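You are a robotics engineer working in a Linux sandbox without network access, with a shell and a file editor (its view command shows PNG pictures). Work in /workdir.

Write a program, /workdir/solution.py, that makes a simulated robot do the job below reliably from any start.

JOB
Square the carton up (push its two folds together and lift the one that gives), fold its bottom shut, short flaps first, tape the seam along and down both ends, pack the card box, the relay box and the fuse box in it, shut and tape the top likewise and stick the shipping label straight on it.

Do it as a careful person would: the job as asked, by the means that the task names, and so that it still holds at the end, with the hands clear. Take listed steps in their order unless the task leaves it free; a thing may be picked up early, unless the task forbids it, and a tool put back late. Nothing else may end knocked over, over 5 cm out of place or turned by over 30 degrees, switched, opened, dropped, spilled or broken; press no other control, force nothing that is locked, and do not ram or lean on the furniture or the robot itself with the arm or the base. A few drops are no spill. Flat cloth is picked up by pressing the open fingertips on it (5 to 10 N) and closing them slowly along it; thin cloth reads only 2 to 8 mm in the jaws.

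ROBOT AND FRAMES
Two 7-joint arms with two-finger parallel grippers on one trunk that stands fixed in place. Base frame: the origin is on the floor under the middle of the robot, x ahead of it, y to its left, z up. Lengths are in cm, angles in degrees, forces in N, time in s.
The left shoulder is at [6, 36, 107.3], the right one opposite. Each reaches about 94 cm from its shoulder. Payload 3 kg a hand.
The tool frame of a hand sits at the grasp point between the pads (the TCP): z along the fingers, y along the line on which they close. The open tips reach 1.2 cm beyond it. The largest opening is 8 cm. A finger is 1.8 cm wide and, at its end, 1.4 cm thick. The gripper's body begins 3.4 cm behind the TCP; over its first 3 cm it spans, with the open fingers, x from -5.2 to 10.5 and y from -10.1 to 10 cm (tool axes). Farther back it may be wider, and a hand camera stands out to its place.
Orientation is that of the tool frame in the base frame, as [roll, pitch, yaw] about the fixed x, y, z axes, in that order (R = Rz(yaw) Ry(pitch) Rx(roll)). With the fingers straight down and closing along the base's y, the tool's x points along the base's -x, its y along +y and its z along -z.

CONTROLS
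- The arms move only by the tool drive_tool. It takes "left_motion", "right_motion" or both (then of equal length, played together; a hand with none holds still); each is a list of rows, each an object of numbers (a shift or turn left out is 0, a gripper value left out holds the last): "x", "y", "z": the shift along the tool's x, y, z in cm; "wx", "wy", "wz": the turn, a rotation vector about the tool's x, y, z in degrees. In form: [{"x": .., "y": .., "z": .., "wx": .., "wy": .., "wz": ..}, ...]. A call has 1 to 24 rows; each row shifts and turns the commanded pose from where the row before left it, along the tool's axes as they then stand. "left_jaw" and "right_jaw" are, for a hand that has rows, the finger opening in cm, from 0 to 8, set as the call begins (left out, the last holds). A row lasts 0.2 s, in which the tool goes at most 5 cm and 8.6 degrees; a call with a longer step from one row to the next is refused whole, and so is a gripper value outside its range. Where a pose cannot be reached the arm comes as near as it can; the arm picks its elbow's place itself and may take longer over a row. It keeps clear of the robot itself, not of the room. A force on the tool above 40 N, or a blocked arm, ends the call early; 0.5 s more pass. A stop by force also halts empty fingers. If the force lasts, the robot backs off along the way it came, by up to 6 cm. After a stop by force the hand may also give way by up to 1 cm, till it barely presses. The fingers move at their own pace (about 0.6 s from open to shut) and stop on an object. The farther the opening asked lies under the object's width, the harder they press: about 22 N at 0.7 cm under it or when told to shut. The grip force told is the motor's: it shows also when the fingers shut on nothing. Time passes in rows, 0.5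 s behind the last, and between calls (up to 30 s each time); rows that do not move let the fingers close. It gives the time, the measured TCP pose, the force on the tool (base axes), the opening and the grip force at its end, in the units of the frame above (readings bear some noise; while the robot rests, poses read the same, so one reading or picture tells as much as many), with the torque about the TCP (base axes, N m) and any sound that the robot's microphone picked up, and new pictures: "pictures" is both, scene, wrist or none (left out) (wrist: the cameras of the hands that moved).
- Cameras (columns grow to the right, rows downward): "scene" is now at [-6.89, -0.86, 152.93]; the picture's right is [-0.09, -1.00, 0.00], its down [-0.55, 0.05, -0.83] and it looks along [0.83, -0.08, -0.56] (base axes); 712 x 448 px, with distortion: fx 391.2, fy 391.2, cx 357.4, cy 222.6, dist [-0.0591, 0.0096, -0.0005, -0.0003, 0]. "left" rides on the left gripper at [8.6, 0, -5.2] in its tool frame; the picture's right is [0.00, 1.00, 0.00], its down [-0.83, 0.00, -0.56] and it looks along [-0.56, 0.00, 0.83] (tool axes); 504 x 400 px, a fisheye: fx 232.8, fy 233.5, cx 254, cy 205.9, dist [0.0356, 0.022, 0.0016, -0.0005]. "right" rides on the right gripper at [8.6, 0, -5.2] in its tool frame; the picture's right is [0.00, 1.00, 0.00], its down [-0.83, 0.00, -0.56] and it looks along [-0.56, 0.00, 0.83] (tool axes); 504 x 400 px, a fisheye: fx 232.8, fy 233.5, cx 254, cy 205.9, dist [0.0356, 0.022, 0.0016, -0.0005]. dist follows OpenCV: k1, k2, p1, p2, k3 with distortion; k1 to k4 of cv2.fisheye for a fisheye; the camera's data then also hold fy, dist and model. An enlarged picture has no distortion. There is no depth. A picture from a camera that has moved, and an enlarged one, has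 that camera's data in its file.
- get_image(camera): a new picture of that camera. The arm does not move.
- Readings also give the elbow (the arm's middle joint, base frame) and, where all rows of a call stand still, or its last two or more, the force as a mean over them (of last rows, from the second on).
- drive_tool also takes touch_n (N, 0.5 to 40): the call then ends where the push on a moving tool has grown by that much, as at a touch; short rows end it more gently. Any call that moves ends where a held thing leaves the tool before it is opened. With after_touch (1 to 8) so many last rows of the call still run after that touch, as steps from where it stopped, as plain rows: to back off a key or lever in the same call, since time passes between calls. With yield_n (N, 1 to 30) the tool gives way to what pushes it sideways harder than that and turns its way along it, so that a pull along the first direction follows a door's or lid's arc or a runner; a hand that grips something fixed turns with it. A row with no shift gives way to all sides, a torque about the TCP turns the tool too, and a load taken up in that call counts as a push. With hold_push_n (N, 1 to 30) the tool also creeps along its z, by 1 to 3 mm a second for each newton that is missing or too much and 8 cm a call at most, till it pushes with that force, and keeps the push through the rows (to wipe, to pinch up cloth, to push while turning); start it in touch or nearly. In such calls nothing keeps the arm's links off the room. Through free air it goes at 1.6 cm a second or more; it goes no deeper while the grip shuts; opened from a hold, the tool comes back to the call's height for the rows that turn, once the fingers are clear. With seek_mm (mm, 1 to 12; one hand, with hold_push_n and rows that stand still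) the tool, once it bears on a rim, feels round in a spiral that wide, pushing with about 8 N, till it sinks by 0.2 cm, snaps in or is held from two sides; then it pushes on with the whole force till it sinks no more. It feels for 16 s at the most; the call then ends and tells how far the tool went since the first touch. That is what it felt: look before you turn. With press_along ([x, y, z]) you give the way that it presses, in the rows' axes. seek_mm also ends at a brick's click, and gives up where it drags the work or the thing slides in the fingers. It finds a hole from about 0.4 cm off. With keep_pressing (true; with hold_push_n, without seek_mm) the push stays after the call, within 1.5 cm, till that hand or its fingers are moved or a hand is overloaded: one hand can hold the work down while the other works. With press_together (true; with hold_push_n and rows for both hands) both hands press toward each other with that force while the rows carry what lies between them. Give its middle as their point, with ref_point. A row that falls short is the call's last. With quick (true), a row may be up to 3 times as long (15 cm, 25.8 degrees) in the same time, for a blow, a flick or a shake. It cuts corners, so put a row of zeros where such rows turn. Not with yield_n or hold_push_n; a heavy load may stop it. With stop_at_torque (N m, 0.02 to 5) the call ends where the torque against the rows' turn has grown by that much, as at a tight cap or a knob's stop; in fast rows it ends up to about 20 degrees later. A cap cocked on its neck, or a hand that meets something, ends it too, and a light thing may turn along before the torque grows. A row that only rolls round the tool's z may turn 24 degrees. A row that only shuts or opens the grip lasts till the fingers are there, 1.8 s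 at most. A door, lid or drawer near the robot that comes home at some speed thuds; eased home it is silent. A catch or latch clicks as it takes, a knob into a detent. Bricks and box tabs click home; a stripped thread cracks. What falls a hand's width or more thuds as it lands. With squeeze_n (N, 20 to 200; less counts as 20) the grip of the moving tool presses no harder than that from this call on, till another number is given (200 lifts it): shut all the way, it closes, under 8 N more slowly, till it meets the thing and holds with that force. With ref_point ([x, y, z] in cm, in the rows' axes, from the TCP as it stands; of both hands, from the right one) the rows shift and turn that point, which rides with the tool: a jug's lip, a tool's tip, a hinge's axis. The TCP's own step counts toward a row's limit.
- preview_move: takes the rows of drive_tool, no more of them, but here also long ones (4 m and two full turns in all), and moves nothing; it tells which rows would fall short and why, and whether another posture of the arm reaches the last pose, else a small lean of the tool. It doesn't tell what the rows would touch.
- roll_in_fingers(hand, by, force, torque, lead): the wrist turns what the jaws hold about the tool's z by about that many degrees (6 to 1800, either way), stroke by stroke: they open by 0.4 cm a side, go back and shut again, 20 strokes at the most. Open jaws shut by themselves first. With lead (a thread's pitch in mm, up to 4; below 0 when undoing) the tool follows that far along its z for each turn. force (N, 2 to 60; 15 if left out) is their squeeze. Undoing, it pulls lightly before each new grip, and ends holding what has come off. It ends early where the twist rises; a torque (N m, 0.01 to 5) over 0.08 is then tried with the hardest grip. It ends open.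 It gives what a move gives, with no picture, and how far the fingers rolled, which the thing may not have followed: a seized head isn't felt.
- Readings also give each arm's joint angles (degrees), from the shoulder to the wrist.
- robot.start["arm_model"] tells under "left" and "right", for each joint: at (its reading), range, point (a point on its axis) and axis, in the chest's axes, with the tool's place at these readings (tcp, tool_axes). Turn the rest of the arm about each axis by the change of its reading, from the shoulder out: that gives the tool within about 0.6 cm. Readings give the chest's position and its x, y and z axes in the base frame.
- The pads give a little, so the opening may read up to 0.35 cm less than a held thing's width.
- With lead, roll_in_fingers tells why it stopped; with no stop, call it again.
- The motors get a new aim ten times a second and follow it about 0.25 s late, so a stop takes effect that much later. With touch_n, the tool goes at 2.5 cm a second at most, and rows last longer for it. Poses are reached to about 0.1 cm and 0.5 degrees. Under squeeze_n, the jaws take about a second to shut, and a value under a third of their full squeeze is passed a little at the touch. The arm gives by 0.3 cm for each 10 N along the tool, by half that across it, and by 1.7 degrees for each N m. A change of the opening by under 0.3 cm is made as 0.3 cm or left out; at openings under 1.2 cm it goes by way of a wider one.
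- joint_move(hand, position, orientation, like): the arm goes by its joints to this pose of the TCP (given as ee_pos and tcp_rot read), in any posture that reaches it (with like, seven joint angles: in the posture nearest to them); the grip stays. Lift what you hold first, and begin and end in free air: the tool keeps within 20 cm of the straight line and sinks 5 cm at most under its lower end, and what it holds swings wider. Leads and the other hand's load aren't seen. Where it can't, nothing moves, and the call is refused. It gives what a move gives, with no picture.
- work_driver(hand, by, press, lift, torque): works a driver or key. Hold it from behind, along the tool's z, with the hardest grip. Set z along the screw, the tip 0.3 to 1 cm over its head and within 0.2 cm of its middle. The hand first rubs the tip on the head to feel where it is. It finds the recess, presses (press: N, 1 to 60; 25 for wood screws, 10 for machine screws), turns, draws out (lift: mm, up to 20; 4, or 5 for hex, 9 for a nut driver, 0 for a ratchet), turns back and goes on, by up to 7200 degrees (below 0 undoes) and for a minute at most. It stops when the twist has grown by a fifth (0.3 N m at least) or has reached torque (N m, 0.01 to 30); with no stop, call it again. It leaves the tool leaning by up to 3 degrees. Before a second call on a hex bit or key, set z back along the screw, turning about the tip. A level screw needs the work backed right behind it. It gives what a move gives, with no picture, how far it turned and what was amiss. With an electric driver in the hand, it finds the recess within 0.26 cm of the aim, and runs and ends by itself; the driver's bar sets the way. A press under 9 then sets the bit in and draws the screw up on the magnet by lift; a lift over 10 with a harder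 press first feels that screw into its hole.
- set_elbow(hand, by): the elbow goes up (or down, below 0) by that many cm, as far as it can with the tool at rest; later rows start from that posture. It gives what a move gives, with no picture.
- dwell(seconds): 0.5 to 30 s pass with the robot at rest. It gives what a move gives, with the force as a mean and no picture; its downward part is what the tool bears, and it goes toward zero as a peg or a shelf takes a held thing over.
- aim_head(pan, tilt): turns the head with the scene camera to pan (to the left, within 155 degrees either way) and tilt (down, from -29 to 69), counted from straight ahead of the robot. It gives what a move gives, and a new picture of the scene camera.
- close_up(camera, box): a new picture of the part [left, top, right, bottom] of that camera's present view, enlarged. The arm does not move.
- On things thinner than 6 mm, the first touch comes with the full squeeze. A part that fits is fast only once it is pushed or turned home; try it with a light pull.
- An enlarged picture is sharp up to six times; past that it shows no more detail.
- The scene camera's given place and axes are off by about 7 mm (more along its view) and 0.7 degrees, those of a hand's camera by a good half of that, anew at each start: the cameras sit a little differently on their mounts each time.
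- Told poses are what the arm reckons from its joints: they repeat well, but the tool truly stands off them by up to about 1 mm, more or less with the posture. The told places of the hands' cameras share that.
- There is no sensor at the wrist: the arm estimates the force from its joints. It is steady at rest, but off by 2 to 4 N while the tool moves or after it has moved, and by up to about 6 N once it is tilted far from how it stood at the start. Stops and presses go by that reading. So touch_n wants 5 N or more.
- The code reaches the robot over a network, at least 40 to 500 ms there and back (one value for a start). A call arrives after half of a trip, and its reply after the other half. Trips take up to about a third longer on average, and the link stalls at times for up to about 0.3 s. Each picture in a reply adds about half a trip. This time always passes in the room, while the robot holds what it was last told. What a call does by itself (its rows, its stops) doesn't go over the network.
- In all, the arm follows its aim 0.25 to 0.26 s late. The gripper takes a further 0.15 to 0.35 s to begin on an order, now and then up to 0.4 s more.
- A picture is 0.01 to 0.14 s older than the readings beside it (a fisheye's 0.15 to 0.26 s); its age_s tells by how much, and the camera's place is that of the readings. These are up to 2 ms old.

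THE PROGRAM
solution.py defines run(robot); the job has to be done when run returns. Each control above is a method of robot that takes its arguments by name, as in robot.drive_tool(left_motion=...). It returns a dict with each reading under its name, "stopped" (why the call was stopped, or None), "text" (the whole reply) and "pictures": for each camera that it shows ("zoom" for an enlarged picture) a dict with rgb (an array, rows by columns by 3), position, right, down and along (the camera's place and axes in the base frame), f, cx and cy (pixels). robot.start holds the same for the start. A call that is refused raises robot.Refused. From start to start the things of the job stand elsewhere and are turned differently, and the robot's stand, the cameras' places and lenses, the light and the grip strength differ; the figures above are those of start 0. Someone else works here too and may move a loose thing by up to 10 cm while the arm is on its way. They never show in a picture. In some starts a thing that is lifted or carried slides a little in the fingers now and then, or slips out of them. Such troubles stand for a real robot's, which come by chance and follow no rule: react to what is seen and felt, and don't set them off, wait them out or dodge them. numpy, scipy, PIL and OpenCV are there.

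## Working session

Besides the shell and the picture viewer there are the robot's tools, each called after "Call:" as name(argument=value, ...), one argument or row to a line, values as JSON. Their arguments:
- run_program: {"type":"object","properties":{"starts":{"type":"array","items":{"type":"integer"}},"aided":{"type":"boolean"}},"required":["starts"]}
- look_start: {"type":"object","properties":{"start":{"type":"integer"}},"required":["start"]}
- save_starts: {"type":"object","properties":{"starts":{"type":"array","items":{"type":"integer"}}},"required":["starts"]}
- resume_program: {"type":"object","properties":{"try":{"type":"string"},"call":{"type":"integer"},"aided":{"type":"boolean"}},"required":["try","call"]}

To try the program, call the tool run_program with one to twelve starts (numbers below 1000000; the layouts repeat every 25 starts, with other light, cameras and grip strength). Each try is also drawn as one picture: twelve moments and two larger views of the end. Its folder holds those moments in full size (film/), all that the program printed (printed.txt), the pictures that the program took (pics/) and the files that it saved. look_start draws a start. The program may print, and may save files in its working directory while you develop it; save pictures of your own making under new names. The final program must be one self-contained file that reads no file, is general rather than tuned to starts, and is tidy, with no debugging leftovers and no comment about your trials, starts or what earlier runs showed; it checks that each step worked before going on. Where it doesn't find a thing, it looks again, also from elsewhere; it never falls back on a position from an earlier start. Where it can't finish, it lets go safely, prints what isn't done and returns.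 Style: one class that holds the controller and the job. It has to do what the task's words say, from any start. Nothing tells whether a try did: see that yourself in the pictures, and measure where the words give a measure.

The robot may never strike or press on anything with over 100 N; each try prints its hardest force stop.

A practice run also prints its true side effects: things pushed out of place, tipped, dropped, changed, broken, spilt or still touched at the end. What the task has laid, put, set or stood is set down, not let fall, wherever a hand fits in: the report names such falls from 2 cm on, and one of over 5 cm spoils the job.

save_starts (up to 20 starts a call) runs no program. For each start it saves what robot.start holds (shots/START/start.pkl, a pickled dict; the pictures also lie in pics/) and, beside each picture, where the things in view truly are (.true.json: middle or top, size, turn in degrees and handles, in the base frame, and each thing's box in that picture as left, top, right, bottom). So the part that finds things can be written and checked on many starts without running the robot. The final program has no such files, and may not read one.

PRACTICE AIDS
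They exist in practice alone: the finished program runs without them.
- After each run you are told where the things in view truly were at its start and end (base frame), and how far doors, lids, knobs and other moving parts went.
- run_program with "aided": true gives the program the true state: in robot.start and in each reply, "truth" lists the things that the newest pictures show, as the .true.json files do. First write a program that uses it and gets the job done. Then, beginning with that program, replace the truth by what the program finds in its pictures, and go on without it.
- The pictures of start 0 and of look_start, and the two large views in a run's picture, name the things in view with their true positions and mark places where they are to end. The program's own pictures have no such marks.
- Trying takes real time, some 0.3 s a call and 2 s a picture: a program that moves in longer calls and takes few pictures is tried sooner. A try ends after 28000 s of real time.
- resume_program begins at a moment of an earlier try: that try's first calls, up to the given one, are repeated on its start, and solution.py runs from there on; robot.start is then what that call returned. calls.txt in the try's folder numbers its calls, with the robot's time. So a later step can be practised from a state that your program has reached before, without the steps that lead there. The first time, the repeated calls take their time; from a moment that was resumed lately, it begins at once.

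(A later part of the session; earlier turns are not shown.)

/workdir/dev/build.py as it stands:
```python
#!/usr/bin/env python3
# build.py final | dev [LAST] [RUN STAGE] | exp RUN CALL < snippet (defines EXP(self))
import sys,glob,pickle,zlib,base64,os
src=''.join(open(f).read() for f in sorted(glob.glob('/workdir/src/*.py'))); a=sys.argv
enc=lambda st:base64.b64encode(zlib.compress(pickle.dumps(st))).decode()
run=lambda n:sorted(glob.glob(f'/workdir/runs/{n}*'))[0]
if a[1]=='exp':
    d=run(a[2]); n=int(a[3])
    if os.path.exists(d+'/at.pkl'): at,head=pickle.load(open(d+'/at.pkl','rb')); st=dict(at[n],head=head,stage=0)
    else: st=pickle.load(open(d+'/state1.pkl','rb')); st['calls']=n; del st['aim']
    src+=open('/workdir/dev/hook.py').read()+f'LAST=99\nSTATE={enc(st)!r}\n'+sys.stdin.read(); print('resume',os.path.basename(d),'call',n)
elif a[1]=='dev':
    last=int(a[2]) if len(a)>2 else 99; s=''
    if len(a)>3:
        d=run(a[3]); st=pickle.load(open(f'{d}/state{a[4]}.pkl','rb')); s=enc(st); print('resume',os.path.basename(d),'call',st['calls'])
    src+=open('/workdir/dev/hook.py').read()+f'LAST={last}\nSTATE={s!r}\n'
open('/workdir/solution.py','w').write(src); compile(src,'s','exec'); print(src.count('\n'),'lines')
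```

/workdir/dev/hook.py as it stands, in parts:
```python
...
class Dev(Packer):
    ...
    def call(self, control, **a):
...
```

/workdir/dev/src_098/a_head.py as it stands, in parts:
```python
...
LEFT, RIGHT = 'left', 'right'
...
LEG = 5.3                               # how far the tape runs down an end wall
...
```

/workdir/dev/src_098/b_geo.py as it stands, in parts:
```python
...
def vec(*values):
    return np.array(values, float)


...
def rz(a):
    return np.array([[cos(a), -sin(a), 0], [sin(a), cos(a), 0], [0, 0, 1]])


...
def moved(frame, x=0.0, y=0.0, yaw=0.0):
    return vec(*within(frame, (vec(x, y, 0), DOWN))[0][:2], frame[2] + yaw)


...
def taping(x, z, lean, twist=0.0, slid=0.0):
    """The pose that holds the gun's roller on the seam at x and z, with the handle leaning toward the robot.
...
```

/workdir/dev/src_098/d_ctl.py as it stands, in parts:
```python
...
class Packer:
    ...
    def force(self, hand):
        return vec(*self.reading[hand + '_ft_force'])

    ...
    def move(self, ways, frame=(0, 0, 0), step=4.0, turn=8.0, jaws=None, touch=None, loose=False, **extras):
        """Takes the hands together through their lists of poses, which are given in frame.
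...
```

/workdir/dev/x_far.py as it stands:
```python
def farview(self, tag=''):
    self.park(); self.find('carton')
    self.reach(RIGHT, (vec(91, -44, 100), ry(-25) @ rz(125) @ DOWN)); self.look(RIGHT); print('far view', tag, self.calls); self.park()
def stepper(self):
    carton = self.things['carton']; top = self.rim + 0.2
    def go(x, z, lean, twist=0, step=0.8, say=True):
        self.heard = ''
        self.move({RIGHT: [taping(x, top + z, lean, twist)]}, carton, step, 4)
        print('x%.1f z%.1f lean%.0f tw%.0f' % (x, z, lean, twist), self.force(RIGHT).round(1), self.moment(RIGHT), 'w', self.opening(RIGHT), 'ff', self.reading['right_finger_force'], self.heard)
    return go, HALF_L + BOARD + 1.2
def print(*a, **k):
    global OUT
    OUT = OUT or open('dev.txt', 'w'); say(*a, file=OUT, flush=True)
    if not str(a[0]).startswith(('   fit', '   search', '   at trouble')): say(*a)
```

Call:
resume_program(
  try="099_start33",
  call=202,
)

```text
start 33: the program ran to its end; ended at 352 s after 20 calls; force stops 0; side effects: sp carton back bottom is still touched; sp carton front bottom is still touched; sp gun is still touched; picture: runs/102_start33/film.png
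truly, at the start (base frame, cm): carton middle [73.1, -32.5, 74.2], turned -78.0 degrees; card box middle [66.6, 8.6, 75.8], turned -179.0 degrees; carton inside top [68.7, -33.5, 82.8], turned -78.0 degrees; relay box middle [62.1, -2.2, 75.4], turned 4.0 degrees; fuse box middle [81.5, 12.0, 75.6], turned 134.0 degrees; shipping label middle [86.8, -3.4, 81.5], turned -98.0 degrees; carton left bottom flap middle [63.5, -31.0, 74.9], turned to 0.0 degrees (shut 90.0, open 0.0); carton front bottom flap middle [63.9, -34.5, 74.2], turned to 0.0 degrees (shut 90.0, open 0.0); carton left wall middle [72.3, -29.1, 74.9], turned to 2.0 degrees (shut 90.0, open 0.0); carton back bottom flap middle [67.5, -51.1, 75.2], turned to 0.0 degrees (shut 90.0, open 0.0); carton left top flap middle [81.1, -27.2, 74.9], turned to 0.0 degrees (shut 90.0, open 0.0); carton front top flap middle [82.2, -30.5, 74.2], turned to 0.0 degrees (shut 90.0, open 0.0); carton back wall middle [76.7, -49.1, 75.2], turned to 178.0 degrees (shut 90.0, open 0.0)
truly, at the end (base frame, cm): carton middle [69.4, -11.2, 87.6], turned 173.0 degrees; card box middle [66.8, 25.1, 75.8], turned -180.0 degrees; relay box middle [82.2, 22.2, 75.4], turned -1.0 degrees; fuse box middle [81.5, 12.0, 75.6], turned 134.0 degrees; carton right bottom flap middle [60.1, -18.9, 92.3], turned to 90.0 degrees (shut 90.0, open 0.0); red tape gun middle [78.8, -21.2, 110.7], turned -102.0 degrees; carton right wall middle [55.9, -18.2, 87.6], turned to 87.7 degrees (shut 90.0, open 0.0); carton back bottom flap middle [67.1, -24.0, 92.7], turned to 89.7 degrees (shut 90.0, open 0.0); carton front bottom flap middle [68.8, -15.5, 92.7], turned to 90.3 degrees (shut 90.0, open 0.0); carton back wall middle [66.5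, -28.3, 87.6], turned to 92.3 degrees (shut 90.0, open 0.0); carton right top flap middle [55.9, -18.2, 78.7], turned to 0.1 degrees (shut 90.0, open 0.0); carton back top flap middle [66.5, -28.3, 78.3], turned to -0.0 degrees (shut 90.0, open 0.0); carton front top flap middle [69.4, -11.3, 78.3], turned to 1.5 degrees (shut 90.0, open 0.0); label feeder middle [89.3, -3.8, 77.7], turned -98.0 degrees
truly, parts that move: carton left bottom flap turns from 90 (shut) to 0 (open) degrees: 0 at the start, 0 to 90 on the way, 90 at the end; carton front bottom flap turns from 90 (shut) to 0 (open) degrees: 0 at the start, 0 to 90.3 on the way, 90.3 at the end; carton left wall turns from 90 (shut) to 0 (open) degrees: 2 at the start, 2 to 87.7 on the way, 87.7 at the end; carton back bottom flap turns from 90 (shut) to 0 (open) degrees: 0 at the start, 0 to 89.7 on the way, 89.7 at the end; carton left top flap turns from 90 (shut) to 0 (open) degrees: 0 at the start, 0 to 0 on the way, 0 at the end; carton front top flap turns from 90 (shut) to 0 (open) degrees: 0 at the start, 0 to 1.5 on the way, 1.5 at the end; carton back wall turns from 90 (shut) to 0 (open) degrees: 178 at the start, 92.3 to 178 on the way, 92.3 at the end; carton right bottom flap turns from 90 (shut) to 0 (open) degrees: 89.7 at the start, 89.7 to 90 on the way, 90 at the end
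x14.3 z-5.3 lean-1 tw0 [ 0.   0.6 -4.2] [-0.1   0.35  0.07] w 2.2 ff 20.6 
x13.5 z-5.3 lean-1 tw0 [ 3.9 -0.7 -3.2] [-0.07 -0.1   0.21] w 2.2 ff 21.2 
x13.5 z-5.3 lean-1 tw2 [ 6.3 -1.  -4.6] [-0.01 -0.15  0.25] w 2.24 ff 20.6 
x13.5 z-4.4 lean-1 tw4 [ 5.2 -1.7 -4. ] [-0.19 -0.31  0.05] w 2.28 ff 21.5 heard: rip
x13.5 z-3.5 lean-1 tw6 [ 6.6 -1.6 -3.8] [-0.28 -0.36  0.15] w 2.36 ff 21.1 
x13.5 z-2.6 lean-1 tw8 [ 5.9 -1.1 -3.9] [-0.22 -0.5   0.07] w 2.43 ff 21.3 
x13.5 z-1.7 lean-1 tw10 [ 5.5 -0.6 -5. ] [-0.26 -0.34  0.08] w 2.51 ff 21.1 heard: rip
x13.5 z-0.7 lean-1 tw12 [ 5.5 -0.7 -6.2] [-0.03 -0.43  0.04] w 2.58 ff 20.7 
x13.7 z-0.7 lean0 tw0 [ 2.8  0.4 -3.7] [-0.07  0.15  0.09] w 2.2 ff 21.5 
x13.7 z1.0 lean0 tw0 [ 2.9 -0.6 -4.8] [0.   0.44 0.19] w 2.2 ff 20.8 
x12.5 z2.0 lean0 tw0 [ 2.1 -1.  -3.3] [0.03 0.22 0.36] w 2.2 ff 21.2 
x10.8 z2.0 lean0 tw0 [ 2.7 -0.5 -4.2] [-0.01  0.34  0.26] w 2.2 ff 21.1 
x10.8 z1.6 lean0 tw0 [ 2.1  0.4 -2.6] [-0.08  0.38  0.36] w 2.2 ff 20.6 
x10.8 z1.3 lean0 tw0 [2.8 0.1 3.2] [-0.1   0.44  0.4 ] w 2.2 ff 20.9 heard: rip
x10.8 z1.0 lean0 tw0 [ 3.2 -0.1  8. ] [-0.12  0.51  0.41] w 2.2 ff 20.9 
x10.8 z0.8 lean0 tw0 [ 3.6 -0.2 11.7] [-0.12  0.56  0.4 ] w 2.2 ff 20.8 
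x11.4 z0.9 lean0 tw0 [ 1.7 -0.7  8.8] [-0.15  0.88  0.3 ] w 2.2 ff 21.1 
x6.0 z0.9 lean0 tw0 [ 4.3 -0.2  8.6] [0.39 0.48 0.33] w 2.2 ff 21.4 heard: rip, rip
x6.0 z4.0 lean0 tw0 [ 1.9  0.1 -3.3] [-0.21  0.45  0.27] w 2.2 ff 21.3 
== 0 exp: call 222 t 352 real 40 
end at stage 1
```

```bash
cd /workdir; (cat dev/x_far.py; cat <<'E'
def EXP(self):
    c = self.things['carton']; top = self.rim + 0.2
    go, end = stepper(self)
    go(end + 0.8, -LEG, -1); go(end + 0.8, 3, 0)
    for off in (-0.3, 0, 0.2, 0.4, 1.4, 1.6, 1.8, 2.0, 2.3):
        f = moved(c, 0, off); self.heard = ''
        self.move({RIGHT: [taping(9, top + 2.5, 0)]}, f, 3)
        self.move({RIGHT: [taping(9, top + 0.9, 0), taping(5, top + 0.9, 0)]}, f, 0.7, pictures='scene')
        h = self.heard; t = self.T['red tape gun']; ce, ha = vec(*t['centre']), vec(*t['handles'][0])
        roller = ce + (ce - ha) / 9.35 * 14.15
        a, b = (vec(*self.T['carton %s bottom flap' % k]['centre']) for k in ('front', 'back'))
        print('off', off, 'true y of roller', ((roller - (a + b) / 2) @ rz(-7))[1].round(2), self.force(RIGHT), h)
        self.move({RIGHT: [taping(5, top + 12, 0)]}, f, 3)
E
) | python3 dev/build.py exp 099_start33 202
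```

```text
resume 099_start33 call 202
1772 lines
```

Call:
resume_program(
  try="099_start33",
  call=202,
  aided=true,
)

```text
start 33: the program ran to its end; ended at 384 s after 29 calls; force stops 0; side effects: sp carton back bottom is still touched; sp carton front bottom is still touched; sp gun is still touched; picture: runs/103_start33/film.png
truly, at the start (base frame, cm): carton middle [73.1, -32.5, 74.2], turned -78.0 degrees; card box middle [66.6, 8.6, 75.8], turned -179.0 degrees; carton inside top [68.7, -33.5, 82.8], turned -78.0 degrees; relay box middle [62.1, -2.2, 75.4], turned 4.0 degrees; fuse box middle [81.5, 12.0, 75.6], turned 134.0 degrees; shipping label middle [86.8, -3.4, 81.5], turned -98.0 degrees; carton left bottom flap middle [63.5, -31.0, 74.9], turned to 0.0 degrees (shut 90.0, open 0.0); carton front bottom flap middle [63.9, -34.5, 74.2], turned to 0.0 degrees (shut 90.0, open 0.0); carton left wall middle [72.3, -29.1, 74.9], turned to 2.0 degrees (shut 90.0, open 0.0); carton back bottom flap middle [67.5, -51.1, 75.2], turned to 0.0 degrees (shut 90.0, open 0.0); carton left top flap middle [81.1, -27.2, 74.9], turned to 0.0 degrees (shut 90.0, open 0.0); carton front top flap middle [82.2, -30.5, 74.2], turned to 0.0 degrees (shut 90.0, open 0.0); carton back wall middle [76.7, -49.1, 75.2], turned to 178.0 degrees (shut 90.0, open 0.0)
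truly, at the end (base frame, cm): carton middle [69.4, -11.2, 87.6], turned 173.0 degrees; card box middle [66.8, 25.1, 75.8], turned -180.0 degrees; carton inside top [68.3, -19.8, 92.1], turned 173.0 degrees; relay box middle [82.2, 22.2, 75.4], turned -1.0 degrees; fuse box middle [81.5, 12.0, 75.6], turned 134.0 degrees; carton right bottom flap middle [60.1, -18.9, 92.3], turned to 90.0 degrees (shut 90.0, open 0.0); red tape gun middle [77.8, -19.5, 119.2], turned -103.0 degrees; carton right wall middle [55.9, -18.2, 87.6], turned to 87.7 degrees (shut 90.0, open 0.0); carton back bottom flap middle [67.1, -24.1, 92.7], turned to 90.1 degrees (shut 90.0, open 0.0); carton front bottom flap middle [68.8, -15.5, 92.7], turned to 90.3 degrees (shut 90.0, open 0.0); carton back wall middle [66.5, -28.3, 87.6], turned to 92.3 degrees (shut 90.0, open 0.0); carton left bottom flap middle [75.8, -20.6, 92.3], turned to 90.0 degrees (shut 90.0, open 0.0); carton right top flap middle [55.9, -18.2, 78.7], turned to 0.1 degrees (shut 90.0, open 0.0); carton back top flap middle [66.5, -28.3, 78.3], turned to -0.0 degrees (shut 90.0, open 0.0); carton front top flap middle [69.4, -11.3, 78.3], turned to 1.4 degrees (shut 90.0, open 0.0)
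truly, parts that move: carton left bottom flap turns from 90 (shut) to 0 (open) degrees: 0 at the start, 0 to 90 on the way, 90 at the end; carton front bottom flap turns from 90 (shut) to 0 (open) degrees: 0 at the start, 0 to 90.3 on the way, 90.3 at the end; carton left wall turns from 90 (shut) to 0 (open) degrees: 2 at the start, 2 to 87.7 on the way, 87.7 at the end; carton back bottom flap turns from 90 (shut) to 0 (open) degrees: 0 at the start, 0 to 90.1 on the way, 90.1 at the end; carton left top flap turns from 90 (shut) to 0 (open) degrees: 0 at the start, 0 to 0 on the way, 0 at the end; carton front top flap turns from 90 (shut) to 0 (open) degrees: 0 at the start, 0 to 1.5 on the way, 1.4 at the end; carton back wall turns from 90 (shut) to 0 (open) degrees: 178 at the start, 92.3 to 178 on the way, 92.3 at the end; carton right bottom flap turns from 90 (shut) to 0 (open) degrees: 89.7 at the start, 89.7 to 90 on the way, 90 at the end
x14.3 z-5.3 lean-1 tw0 [-0.1  0.7 -4. ] [-0.12  0.42  0.04] w 2.2 ff 20.6 
x14.3 z3.0 lean0 tw0 [ 1.7 -0.6 -3.1] [-0.15  0.43  0.16] w 2.2 ff 21.2 
off -0.3 true y of roller -1.18 [ 2.5 -0.6 -1.7] heard: rip
off 0 true y of roller -1.1 [2.6 0.4 4.7] heard: rip
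off 0.2 true y of roller -0.82 [ 1.8 -0.2  2.5] heard: rip
off 0.4 true y of roller -0.72 [3.5 0.  3.2] heard: rip
off 1.4 true y of roller 0.29 [2.5 0.  3.1] heard: rip
off 1.6 true y of roller 0.49 [2.3 0.6 3.4] heard: rip
off 1.8 true y of roller 0.5 [ 3.  -1.5  3.2] heard: rip
off 2.0 true y of roller 0.91 [2.8 0.2 3.5] heard: rip
off 2.3 true y of roller 1.16 [ 2.6 -0.3  3.7] heard: rip
== 0 exp: call 231 t 384 real 104 bw=92 rb=90 bb=90 fb=90 lb=90 lw=88 rw=88 rt=0 bt=-0 ft=1
end at stage 1
```

```bash
cd /workdir && cat >> dev/x_far.py <<'E'
def where(self):
    self.call('get_image', camera='scene'); t = self.T['red tape gun']; ce, ha = vec(*t['centre']), vec(*t['handles'][0])
    roller = ce + (ce - ha) / 9.35 * 14.15
    a, b = (vec(*self.T['carton %s bottom flap' % k]['centre']) for k in ('front', 'back'))
    return 'true y of roller %.2f' % ((roller - (a + b) / 2) @ rz(-7))[1] + ' gun y %.2f tilt %s' % (((ce - (a + b) / 2) @ rz(-7))[1], t['tilt'])
E
(cat dev/x_far.py; cat <<'E'
def EXP(self):
    c = self.things['carton']; top = self.rim + 0.2
    go, end = stepper(self); print(where(self))
    go(end, -LEG, -1, 0); go(end, -LEG, -1, 2)
    for z, tw in zip((-4.4, -3.5, -2.6, -1.7, -0.7), (4, 6, 8, 10, 12)): go(end, z, -1, tw, 0.5); print(where(self))
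    go(end + 0.2, -0.7, 0); go(end + 0.2, 1, 0); go(end - 1, 2, 0); print(where(self))
    for off in (0, -0.3, -0.6, -1, 2.6, 2.9, 3.3):
        f = moved(c, 0, off); self.heard = ''
        self.move({RIGHT: [taping(9, top + 2.5, 0)]}, f, 3)
        self.move({RIGHT: [taping(9, top + 0.9, 0), taping(5, top + 0.9, 0)]}, f, 0.7)
        h = self.heard
        print('off', off, where(self), self.force(RIGHT), h)
        self.move({RIGHT: [taping(5, top + 12, 0)]}, f, 3)
E
) | python3 dev/build.py exp 099_start33 202
```

```text
resume 099_start33 call 202
1777 lines
```

Call:
resume_program(
  try="099_start33",
  call=202,
  aided=true,
)

```text
start 33: the program ran to its end; ended at 380 s after 45 calls; force stops 0; side effects: sp carton back bottom is still touched; sp carton front bottom is still touched; sp gun is still touched; picture: runs/104_start33/film.png
truly, at the start (base frame, cm): carton middle [73.1, -32.5, 74.2], turned -78.0 degrees; card box middle [66.6, 8.6, 75.8], turned -179.0 degrees; carton inside top [68.7, -33.5, 82.8], turned -78.0 degrees; relay box middle [62.1, -2.2, 75.4], turned 4.0 degrees; fuse box middle [81.5, 12.0, 75.6], turned 134.0 degrees; shipping label middle [86.8, -3.4, 81.5], turned -98.0 degrees; carton left bottom flap middle [63.5, -31.0, 74.9], turned to 0.0 degrees (shut 90.0, open 0.0); carton front bottom flap middle [63.9, -34.5, 74.2], turned to 0.0 degrees (shut 90.0, open 0.0); carton left wall middle [72.3, -29.1, 74.9], turned to 2.0 degrees (shut 90.0, open 0.0); carton back bottom flap middle [67.5, -51.1, 75.2], turned to 0.0 degrees (shut 90.0, open 0.0); carton left top flap middle [81.1, -27.2, 74.9], turned to 0.0 degrees (shut 90.0, open 0.0); carton front top flap middle [82.2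, -30.5, 74.2], turned to 0.0 degrees (shut 90.0, open 0.0); carton back wall middle [76.7, -49.1, 75.2], turned to 178.0 degrees (shut 90.0, open 0.0)
truly, at the end (base frame, cm): carton middle [69.4, -11.2, 87.6], turned 173.0 degrees; card box middle [66.8, 25.1, 75.8], turned -180.0 degrees; carton inside top [68.3, -19.8, 92.1], turned 173.0 degrees; relay box middle [82.2, 22.2, 75.4], turned -1.0 degrees; fuse box middle [81.5, 12.0, 75.6], turned 134.0 degrees; carton right bottom flap middle [60.1, -18.9, 92.3], turned to 90.0 degrees (shut 90.0, open 0.0); red tape gun middle [77.9, -18.7, 118.8], turned -101.0 degrees; carton right wall middle [55.9, -18.2, 87.6], turned to 87.7 degrees (shut 90.0, open 0.0); carton back bottom flap middle [67.1, -24.0, 92.7], turned to 90.0 degrees (shut 90.0, open 0.0); carton front bottom flap middle [68.8, -15.5, 92.7], turned to 90.3 degrees (shut 90.0, open 0.0); carton back wall middle [66.5, -28.3, 87.6], turned to 92.3 degrees (shut 90.0, open 0.0); carton right top flap middle [55.9, -18.2, 78.7], turned to 0.1 degrees (shut 90.0, open 0.0); carton back top flap middle [66.5, -28.3, 78.3], turned to -0.1 degrees (shut 90.0, open 0.0); carton front top flap middle [69.4, -11.3, 78.3], turned to 1.5 degrees (shut 90.0, open 0.0)
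truly, parts that move: carton left bottom flap turns from 90 (shut) to 0 (open) degrees: 0 at the start, 0 to 90 on the way, 90 at the end; carton front bottom flap turns from 90 (shut) to 0 (open) degrees: 0 at the start, 0 to 90.3 on the way, 90.3 at the end; carton left wall turns from 90 (shut) to 0 (open) degrees: 2 at the start, 2 to 87.7 on the way, 87.7 at the end; carton back bottom flap turns from 90 (shut) to 0 (open) degrees: 0 at the start, 0 to 90.3 on the way, 90 at the end; carton left top flap turns from 90 (shut) to 0 (open) degrees: 0 at the start, 0 to 0 on the way, 0 at the end; carton front top flap turns from 90 (shut) to 0 (open) degrees: 0 at the start, 0 to 1.6 on the way, 1.5 at the end; carton back wall turns from 90 (shut) to 0 (open) degrees: 178 at the start, 92.3 to 178 on the way, 92.3 at the end; carton right bottom flap turns from 90 (shut) to 0 (open) degrees: 89.7 at the start, 89.7 to 90 on the way, 90 at the end
true y of roller -1.12 gun y -0.82 tilt 89
x13.5 z-5.3 lean-1 tw0 [ 3.2 -0.6 -3.8] [-0.25  0.06  0.08] w 2.2 ff 21.2 
x13.5 z-5.3 lean-1 tw2 [ 5.1 -1.2 -3.5] [-0.27 -0.27 -0.02] w 2.2 ff 21.2 
x13.5 z-4.4 lean-1 tw4 [ 6.5 -0.8 -4.5] [-0.08 -0.13  0.09] w 2.28 ff 21.1 
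true y of roller -1.24 gun y -0.92 tilt 89
x13.5 z-3.5 lean-1 tw6 [ 5.6 -1.1 -2.7] [-0.29 -0.28 -0.02] w 2.36 ff 21.1 
true y of roller -1.37 gun y -0.91 tilt 88
x13.5 z-2.6 lean-1 tw8 [ 5.9 -1.5 -3.9] [-0.21 -0.13  0.05] w 2.43 ff 21.1 
true y of roller -1.64 gun y -1.01 tilt 88
   slid #212 red tape gun [ 0.1  0.6 -0.1] ['<lambda>1709', 'EXP1769', 'go1753']
x13.5 z-1.7 lean-1 tw10 [ 5.2 -1.3 -3.9] [-0.21 -0.41 -0.03] w 2.51 ff 20.9 
true y of roller -1.68 gun y -1.06 tilt 87
x13.5 z-0.7 lean-1 tw12 [ 5.8 -1.2 -2.9] [-0.26 -0.48  0.03] w 2.58 ff 20.7 
true y of roller -1.78 gun y -1.01 tilt 87
   slid #216 red tape gun [-0.6 -0.6  0.1] ['<lambda>1709', 'EXP1770', 'go1753']
x13.7 z-0.7 lean0 tw0 [ 2.6  0.3 -4.4] [-0.02  0.18  0.17] w 2.2 ff 20.8 
x13.7 z1.0 lean0 tw0 [ 1.7 -0.3 -3.5] [-0.19  0.25  0.04] w 2.2 ff 20.9 
x12.5 z2.0 lean0 tw0 [ 2.9  0.5 -3.7] [-0.1   0.35  0.27] w 2.2 ff 20.8 
true y of roller -1.89 gun y -0.99 tilt 87
off 0 true y of roller -1.62 gun y -0.86 tilt 87 [ 3.4 -0.8  9.2] 
off -0.3 true y of roller -1.99 gun y -1.26 tilt 87 [4.2 0.2 8.4] 
off -0.6 true y of roller -2.29 gun y -1.55 tilt 87 [ 2.7 -0.5  7.9] 
off -1 true y of roller -2.70 gun y -1.96 tilt 87 [ 2.  -0.4  7.6] 
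off 2.6 true y of roller 0.65 gun y 1.56 tilt 87 [ 4.2 -1.3  8.1] heard: rip
off 2.9 true y of roller 0.95 gun y 1.86 tilt 87 [ 4.2 -0.4  8.2] heard: rip
off 3.3 true y of roller 1.28 gun y 2.17 tilt 87 [ 3.  -0.2  8.9] 
== 0 exp: call 247 t 380 real 94 bw=92 rb=90 bb=90 fb=90 lb=90 lw=88 rw=88 rt=0 bt=-0 ft=2
end at stage 1
```

```bash
cd /workdir; wc -l src/*.py; cat src/a_head.py src/b_geo.py
```

```text
   45 src/a_head.py
  310 src/b_geo.py
  197 src/c_vis.py
  338 src/d_ctl.py
  109 src/e_box.py
  152 src/f_erect.py
   37 src/g_fold.py
  113 src/h_gun.py
   87 src/h_tape.py
  119 src/i_pack.py
   64 src/j_label.py
   53 src/z_run.py
 1624 total
"""Erects, packs, tapes and labels a carton with two arms.

Lengths are in cm, angles in degrees and forces in N, all in the robot's base frame.
Every thing is modelled as a set of cuboids. The same models serve to find the things
by their outlines in the pictures and to keep the hands clear of them.
"""
import itertools
import math

import cv2
import numpy as np
from scipy.optimize import least_squares
from scipy.spatial.transform import Rotation

LEFT, RIGHT = 'left', 'right'
HANDS = (LEFT, RIGHT)
SIDE = {LEFT: 1, RIGHT: -1}
TABLE = 74.0
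INWARD = {LEFT: np.array([0, -1, 0]), RIGHT: np.array([0, 1, 0])}
UP = np.array([0.0, 0.0, 1.0])
DOWN = np.diag([-1.0, 1.0, -1.0])       # tool axes: fingers down, camera toward the robot
TIP = 1.2                               # from the tool's centre to the fingertips

# The carton: half its inner length, width and wall height, its board and its flaps.
HALF_L, HALF_W, HALF_H, BOARD, FLAP = 12.0, 8.5, 5.05, 0.35, 8.6
BOTTOM_RIM, TOP_RIM = TABLE + 18.7, TABLE + 10.3    # its upper hinges when it is upside down, and upright
BOXES = {'card box': (15.0, 5.4, 3.6), 'relay box': (10.5, 4.8, 2.8), 'fuse box': (8.5, 4.2, 3.2)}
COLOURS = {'carton': 'brown', 'card box': 'black', 'relay box': 'white', 'fuse box': 'yellow'}
LEG = 5.3                               # how far the tape runs down an end wall
LABEL, FEEDER = (11.4, 7.6), (11.8, 12.0, 7.5)

# The tape gun, in its own axes: from the handle to the roller, toward the roll, and up.
GUN_Z = TABLE + 2.9
ROLL, ROLLER, HANDLE = np.array([3.68, 1.05, 0]), np.array([14.15, -5.05, 0]), np.array([-4.0, -1.7, 0.2])

# Where the hands wait and look from (x, y, z, yaw), and where each thing is looked for (x, y, yaws).
PARK = {LEFT: (42, 52, 110, 0), RIGHT: (42, -60, 110, 0)}
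LOOKOUTS = {RIGHT: ((66, -40, 106, 0), (70, -36, 102, 90), (76, -30, 106, 170)),
            LEFT: ((66, 0, 106, 0), (66, -4, 100, -90), (70, -4, 106, -170))}
GUN_LOOKOUTS = (((60, -52, 106, 0), (72, -54, 106, 90), (77, -48, 106, 170)), ((72, -30, 106, 30), (78, -24, 106, 130)))
ZONES = {'carton': ((56, 88), (-45, -2), range(-40, 41, 5)), 'label': ((70, 102), (-16, 26), range(-60, 61, 10)),
         'gun': ((64, 100), (-88, -42), range(-50, 61, 10)), 'fuse box': ((55, 100), (-22, 42), range(0, 180, 10)),
         'relay box': ((55, 100), (-22, 42), range(0, 180, 10)), 'card box': ((55, 100), (-22, 42), range(0, 360, 10))}


# ---------------------------------------------------------------- geometry

def vec(*values):
    return np.array(values, float)


def unit(v):
    return v / np.linalg.norm(v, axis=-1, keepdims=True)


def sin(angle):
    return math.sin(math.radians(angle))


def cos(angle):
    return math.cos(math.radians(angle))


def rx(a):
    return np.array([[1, 0, 0], [0, cos(a), -sin(a)], [0, sin(a), cos(a)]])


def ry(a):
    return np.array([[cos(a), 0, sin(a)], [0, 1, 0], [-sin(a), 0, cos(a)]])


def rz(a):
    return np.array([[cos(a), -sin(a), 0], [sin(a), cos(a), 0], [0, 0, 1]])


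def wrap(angle, period=360):
    return (angle + period / 2) % period - period / 2


def turn_between(a, b):
    """Rotation vector, in degrees and in a's axes, that turns axes a into axes b."""
    return Rotation.from_matrix(a.T @ b).as_rotvec(degrees=True)


def turned(axes, turn):
    return axes @ Rotation.from_rotvec(turn, degrees=True).as_matrix()


def cuboid(centre, half, axes=np.eye(3)):
    """A cuboid as the 3 x 4 map of the cube from -1 to 1."""
    return np.column_stack([axes * half, centre])


def disc(centre, radius, half_height, slabs=8):
    half = (radius * cos(90 / slabs), radius * sin(90 / slabs), half_height)
    return [cuboid(centre, half, rz(180 * i / slabs)) for i in range(slabs)]


def placed(parts, position, axes):
    parts = axes @ np.array(parts)
    parts[:, :, 3] += position
    return parts


def grown(parts, margin):
    return parts * (1 + margin * vec(1, 1, 1, 0) / np.linalg.norm(parts, axis=1, keepdims=True))


def on_table(parts, pose, z=TABLE):
    return placed(parts, vec(pose[0], pose[1], z), rz(pose[2]))


def within(frame, pose):
    """A hand's pose in the base frame, given one in a frame (x, y, yaw) that lies on the floor."""
    return vec(frame[0], frame[1], 0) + rz(frame[2]) @ pose[0], rz(frame[2]) @ pose[1]


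def moved(frame, x=0.0, y=0.0, yaw=0.0):
    return vec(*within(frame, (vec(x, y, 0), DOWN))[0][:2], frame[2] + yaw)


def raised(pose, by):
    return pose[0] + by * UP, pose[1]


def backed(pose, by):
    return pose[0] - by * pose[1][:, 2], pose[1]


def between(a, b, share):
    return a[0] + share * (b[0] - a[0]), turned(a[1], share * turn_between(a[1], b[1]))


def gap(parts, others):
    """The least distance between two sets of cuboids, or a little less; below 0 where they overlap."""
    a, b = (np.swapaxes(p, 2, 3) for p in np.broadcast_arrays(parts[:, None], others[None]))
    edges = np.concatenate([a[:, :, :3], b[:, :, :3]], 2)
    crossed = np.cross(a[:, :, :3, None], b[:, :, None, :3]).reshape(*a.shape[:2], 9, 3)
    ways = np.swapaxes(unit(np.concatenate([edges, crossed], 2) + 1e-9), 2, 3)
    return (abs((a - b)[:, :, 3:] @ ways) - abs(edges @ ways).sum(2, keepdims=True)).max(3).min()


def pierced(parts, eye, points):
    """Whether the line of sight to each point passes through one of the cuboids."""
    hit = np.zeros(len(points), bool)
    for part in parts:
        inverse = np.linalg.inv(part[:, :3])
        start, way = inverse @ (eye - part[:, 3]), (points - eye) @ inverse.T + 1e-12
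        a, b = (-1 - start) / way, (1 - start) / way
        hit |= np.maximum(np.minimum(a, b).max(1), 0) < np.maximum(a, b).min(1)
    return hit


def edge_points(parts, spacing):
    """Points along all edges: their cuboid's number, their place on the cube and their edge's axis."""
    number, place, axis = [], [], []
    for i, part in enumerate(parts):
        for k in range(3):
            count = int(2 * np.linalg.norm(part[:, k]) / spacing + 0.5)
            along = (2 * np.arange(count) + 1) / max(count, 1) - 1
            for a, b in itertools.product((-1, 1), repeat=2):
                place.append(np.roll(np.column_stack([along, along * 0 + a, along * 0 + b]), k, 1))
                number += [i] * count
                axis += [k] * count
    place = np.vstack(place)
    return np.array(number), np.column_stack([place, np.ones(len(place))]), np.array(axis)


def points_of(parts, number, place):
    return np.einsum('nij,nj->ni', parts[number], place)


def skeleton(parts):
    return points_of(parts, *edge_points(parts, 0.7)[:2])


# ---------------------------------------------------------------- models

def carton_parts(corner=90.0, upper=(0, 0, 0, 0), lower=(0, 0, 0, 0)):
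    """Walls and flaps round the middle of a carton whose length lies along x.

    corner is the angle between its walls. The flaps are listed right, far, left, near;
    their angles count inward from straight.
    """
    along, across = vec(HALF_L, 0, 0), HALF_W * vec(cos(corner), sin(corner), 0)
    parts = []
    for i, (middle, half) in enumerate(((-across, along), (along, across), (across, -along), (-along, -across))):
        width = np.linalg.norm(half)
        axes = rz(math.degrees(math.atan2(half[1], half[0])))
        middle = middle - axes[:, 1] * BOARD / 2
        hinge = HALF_H - BOARD * (i % 2)
        parts.append(cuboid(middle, (width, BOARD / 2, hinge), axes))
        for way, angle in ((1, upper[i]), (-1, lower[i])):
            flap = axes @ rx(-way * angle)
            centre = middle + way * (hinge * UP + FLAP / 2 * flap[:, 2])
            parts.append(cuboid(centre, (width - BOARD, BOARD / 2, FLAP / 2), flap))
    return np.array(parts)


def lying_carton(pose, corner):
    """The carton on its side. pose is that of the wall it lies on."""
    middle = vec(0, -HALF_W * cos(corner), BOARD + HALF_W * sin(corner))
    return on_table(placed(carton_parts(corner), middle, rz(-90) @ rx(90)), pose)


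def standing_carton(pose, rim, corner, flaps):
    """The carton with its upper hinges at the height rim: on its shut bottom, or on its open top flaps."""
    lower = 90 if rim == TOP_RIM else 0
    return on_table(carton_parts(corner, flaps, [lower] * 4), pose, rim - HALF_H)


def sheet_parts(size, pose, z):
    return on_table([cuboid(0 * UP, (size[0] / 2, size[1] / 2, 0.02))], pose, z)


def feeder_parts(label_pose):
    size = vec(*FEEDER)
    feeder = on_table([cuboid((2.6, 0, size[2] / 2 - 0.1), size / 2)], label_pose)
    return np.vstack([feeder, sheet_parts(LABEL, label_pose, TABLE + size[2])])


def gun_parts(place, axes):
    """The gun's red handle, its orange roll, the red hub on that, and the head with its side plate."""
    parts = ([cuboid((-8.73, -1.69, -0.11), (6.38, 0.94, 1.52))], disc(ROLL, 5.4, 2.5), disc(ROLL + 2.4 * UP, 3.7, 0.05),
             [cuboid((11, -3.7, 0), (4.3, 2.6, 2.9)), cuboid((4.8, -1.3, -2.8), (8.3, 2.7, 0.1))])
    return [placed(part, place, axes) for part in parts]


def hand_parts(pose, opening):
    parts = [cuboid((0, 0, -7.55), (2.2, 10.1, 3.95)), cuboid((-4.1, 0, -6.55), (1.1, 1.6, 1.85)),
             cuboid((9.15, 0, -6.8), (1.65, 1.3, 1.7)), cuboid((0, 0, -17), (4.2, 4.2, 5.7)),
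             cuboid((0, 6.5, -14.3), (2, 2.3, 2.7))]
    for side in (1, -1):
        parts += [cuboid((0, side * (opening / 2 + 0.7), 0), (0.9, 0.7, TIP)),
                  cuboid((0, side * (opening / 2 + 1.1), -2.6), (1.0, 1.1, 1.0))]
    return placed(parts, *pose)


# ---------------------------------------------------------------- poses of the hands

def leaning(hand, tilt):
    """Tool axes with the jaws along x, the camera outward and the fingertips leading inward by tilt."""
    return rx(-SIDE[hand] * tilt) @ rz(-SIDE[hand] * 90) @ DOWN


def tip_at(point, axes, edge=0.0):
    """The pose that puts the fingertips at the point; edge is along their width."""
    return point - axes @ vec(edge, 0, TIP), axes


def at_fold(hand, x, inward, z, tilt=8.0, roll=0.0):
    """The fingertips' leading edge at the flat carton's fold, in the carton's frame. roll lifts the hand's far end."""
    fold = HALF_L if hand == LEFT else -HALF_L - 2 * HALF_W
    return tip_at(vec(x, fold - SIDE[hand] * inward, z + 1.4 * sin(roll)), ry(-roll) @ leaning(hand, tilt), -0.9)


def beside(hand, x, y, z, tilt):
    """The fingertips y out from the seam on the hand's own side, in the carton's frame."""
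    return tip_at(vec(x, SIDE[hand] * y, z), leaning(hand, tilt))


def on_flap(hand, rim, angle, tilt, x, radius):
    """The fingertips on the outside of a long flap that is folded in by the angle."""
    out = BOARD / 2 + 0.9 * abs(cos(angle + tilt))
    y = HALF_W + BOARD / 2 - radius * sin(angle) + out * cos(angle)
    return beside(hand, x, y, rim + radius * cos(angle) + out * sin(angle), tilt)


def sideways(hand, middle, roll, half, droop=0.0):
    """The fingertips against a wall that is half away from middle. At roll 0 the camera is on top."""
    side, droop = SIDE[hand], droop * cos(roll)
    axes = ry(roll) @ rx(side * 90) @ rz(side * 90) @ ry(-droop)
    return tip_at(middle + vec(0, side * (half + 0.9 * abs(sin(droop))), 0), axes)


def box_grasps(size, firm):
    """Grasps of a box in its own frame, from the plainest on. Those that aren't firm may be askew or at its very end."""
    length, _, height = size
    options = itertools.product((0, 1, -1, 2, -2, 3, -3), (0, 16, -16, 30, -30, 42), (0, 180), (0, 30, -30))
    for shift, pitch, flip, skew in sorted(options, key=lambda o: abs(o[0]) + abs(o[1]) / 12 + abs(o[3])):
        along = shift * (length / 2 - 1.5) / 3
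        if not firm or (abs(along) < 4.5 and not skew):
            yield vec(along, 0, TABLE + height - 0.7), rz(flip + skew) @ DOWN @ ry(pitch)


def on_handle(along=HANDLE[0]):
    """The grasp of the lying gun, in its frame on the floor."""
    return vec(along, HANDLE[1], GUN_Z + HANDLE[2]), ry(-19) @ DOWN


def handle_grasp(place, axes, along, pitch, flip, side):
    """A grasp of the gun however it lies, from side degrees round the handle. flip turns the camera toward the roller."""
    point = vec(along, HANDLE[1], 0) + rx(side) @ (HANDLE * UP)
    return place + axes @ point, axes @ rx(side) @ ry(-pitch) @ rz(flip) @ DOWN


def taping(x, z, lean, twist=0.0, slid=0.0):
    """The pose that holds the gun's roller on the seam at x and z, with the handle leaning toward the robot.

    twist turns the hand alone, which presses the roller toward the robot; slid is how far the gun hangs low.
    """
    gun = ry(-lean) @ rx(90) @ rz(-90)
    return vec(x, 0, z) + gun @ (HANDLE - ROLLER - (slid, 0, 0)), ry(twist) @ gun @ ry(-19.7) @ DOWN


def pinching(heading, z, pitch, back=0.0):
    """The left hand's pinch of the label's near left corner, in the label's frame on the floor."""
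    corner = vec(0.4 - LABEL[0] / 2, LABEL[1] / 2 - 0.5, z)
    return corner - back * rz(heading)[:, 0], rz(heading) @ ry(90 + pitch) @ rz(-90)


def dab(x, y, z, tilt=0):
    """The right hand's fingertips z over the shut top, in a frame on the floor."""
    return tip_at(vec(x, y, TOP_RIM + 0.2 + z), leaning(RIGHT, tilt), 0.9 * (tilt > 0))


def from_shoulder(hand, place):
    return place - vec(6, 36 * SIDE[hand], 107.3)


def bearing(hand, place):
    x, y, _ = from_shoulder(hand, place)
    return math.degrees(math.atan2(y, x))


def wrist_angle(hand, pose):
    """About what the last joint reads when the fingers point down in this pose."""
    yaw = math.degrees(math.atan2(-pose[1][0, 1], pose[1][1, 1]))
    return wrap(SIDE[hand] * (yaw - bearing(hand, pose[0])) + 45) - 45


def usual_posture(hand, pose):
    """Joint angles that leave the joints free to go on from the pose, with the fingers down or for the label."""
    if pose[1][2, 2] > -0.6:
        return 10, 50, 15, 90, 120, 20, -55
    return -SIDE[hand] * bearing(hand, pose[0]), 0, 0, 115, 0, 60, wrist_angle(hand, pose)


def stretch(hand, pose):
    """How far the arm's wrist is from its shoulder, as a share of what is comfortable."""
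    x, y, z = from_shoulder(hand, pose[0]) @ pose[1]
    return math.hypot(math.hypot(x, y) - 8.8, z - 20.7) / 70.3


def drawn_in(hand, pose):
    """The pose, moved toward the shoulder as far as the arm's reach needs."""
    while stretch(hand, pose) > 0.98 and from_shoulder(hand, pose[0])[0] > 20:
        pose = pose[0] - unit(from_shoulder(hand, pose[0]) * (1, 1, 0)), pose[1]
    return pose


def reachable(hand, pose, most=1.0):
    return stretch(hand, pose) < most and -204 < wrist_angle(hand, pose) < 100
```

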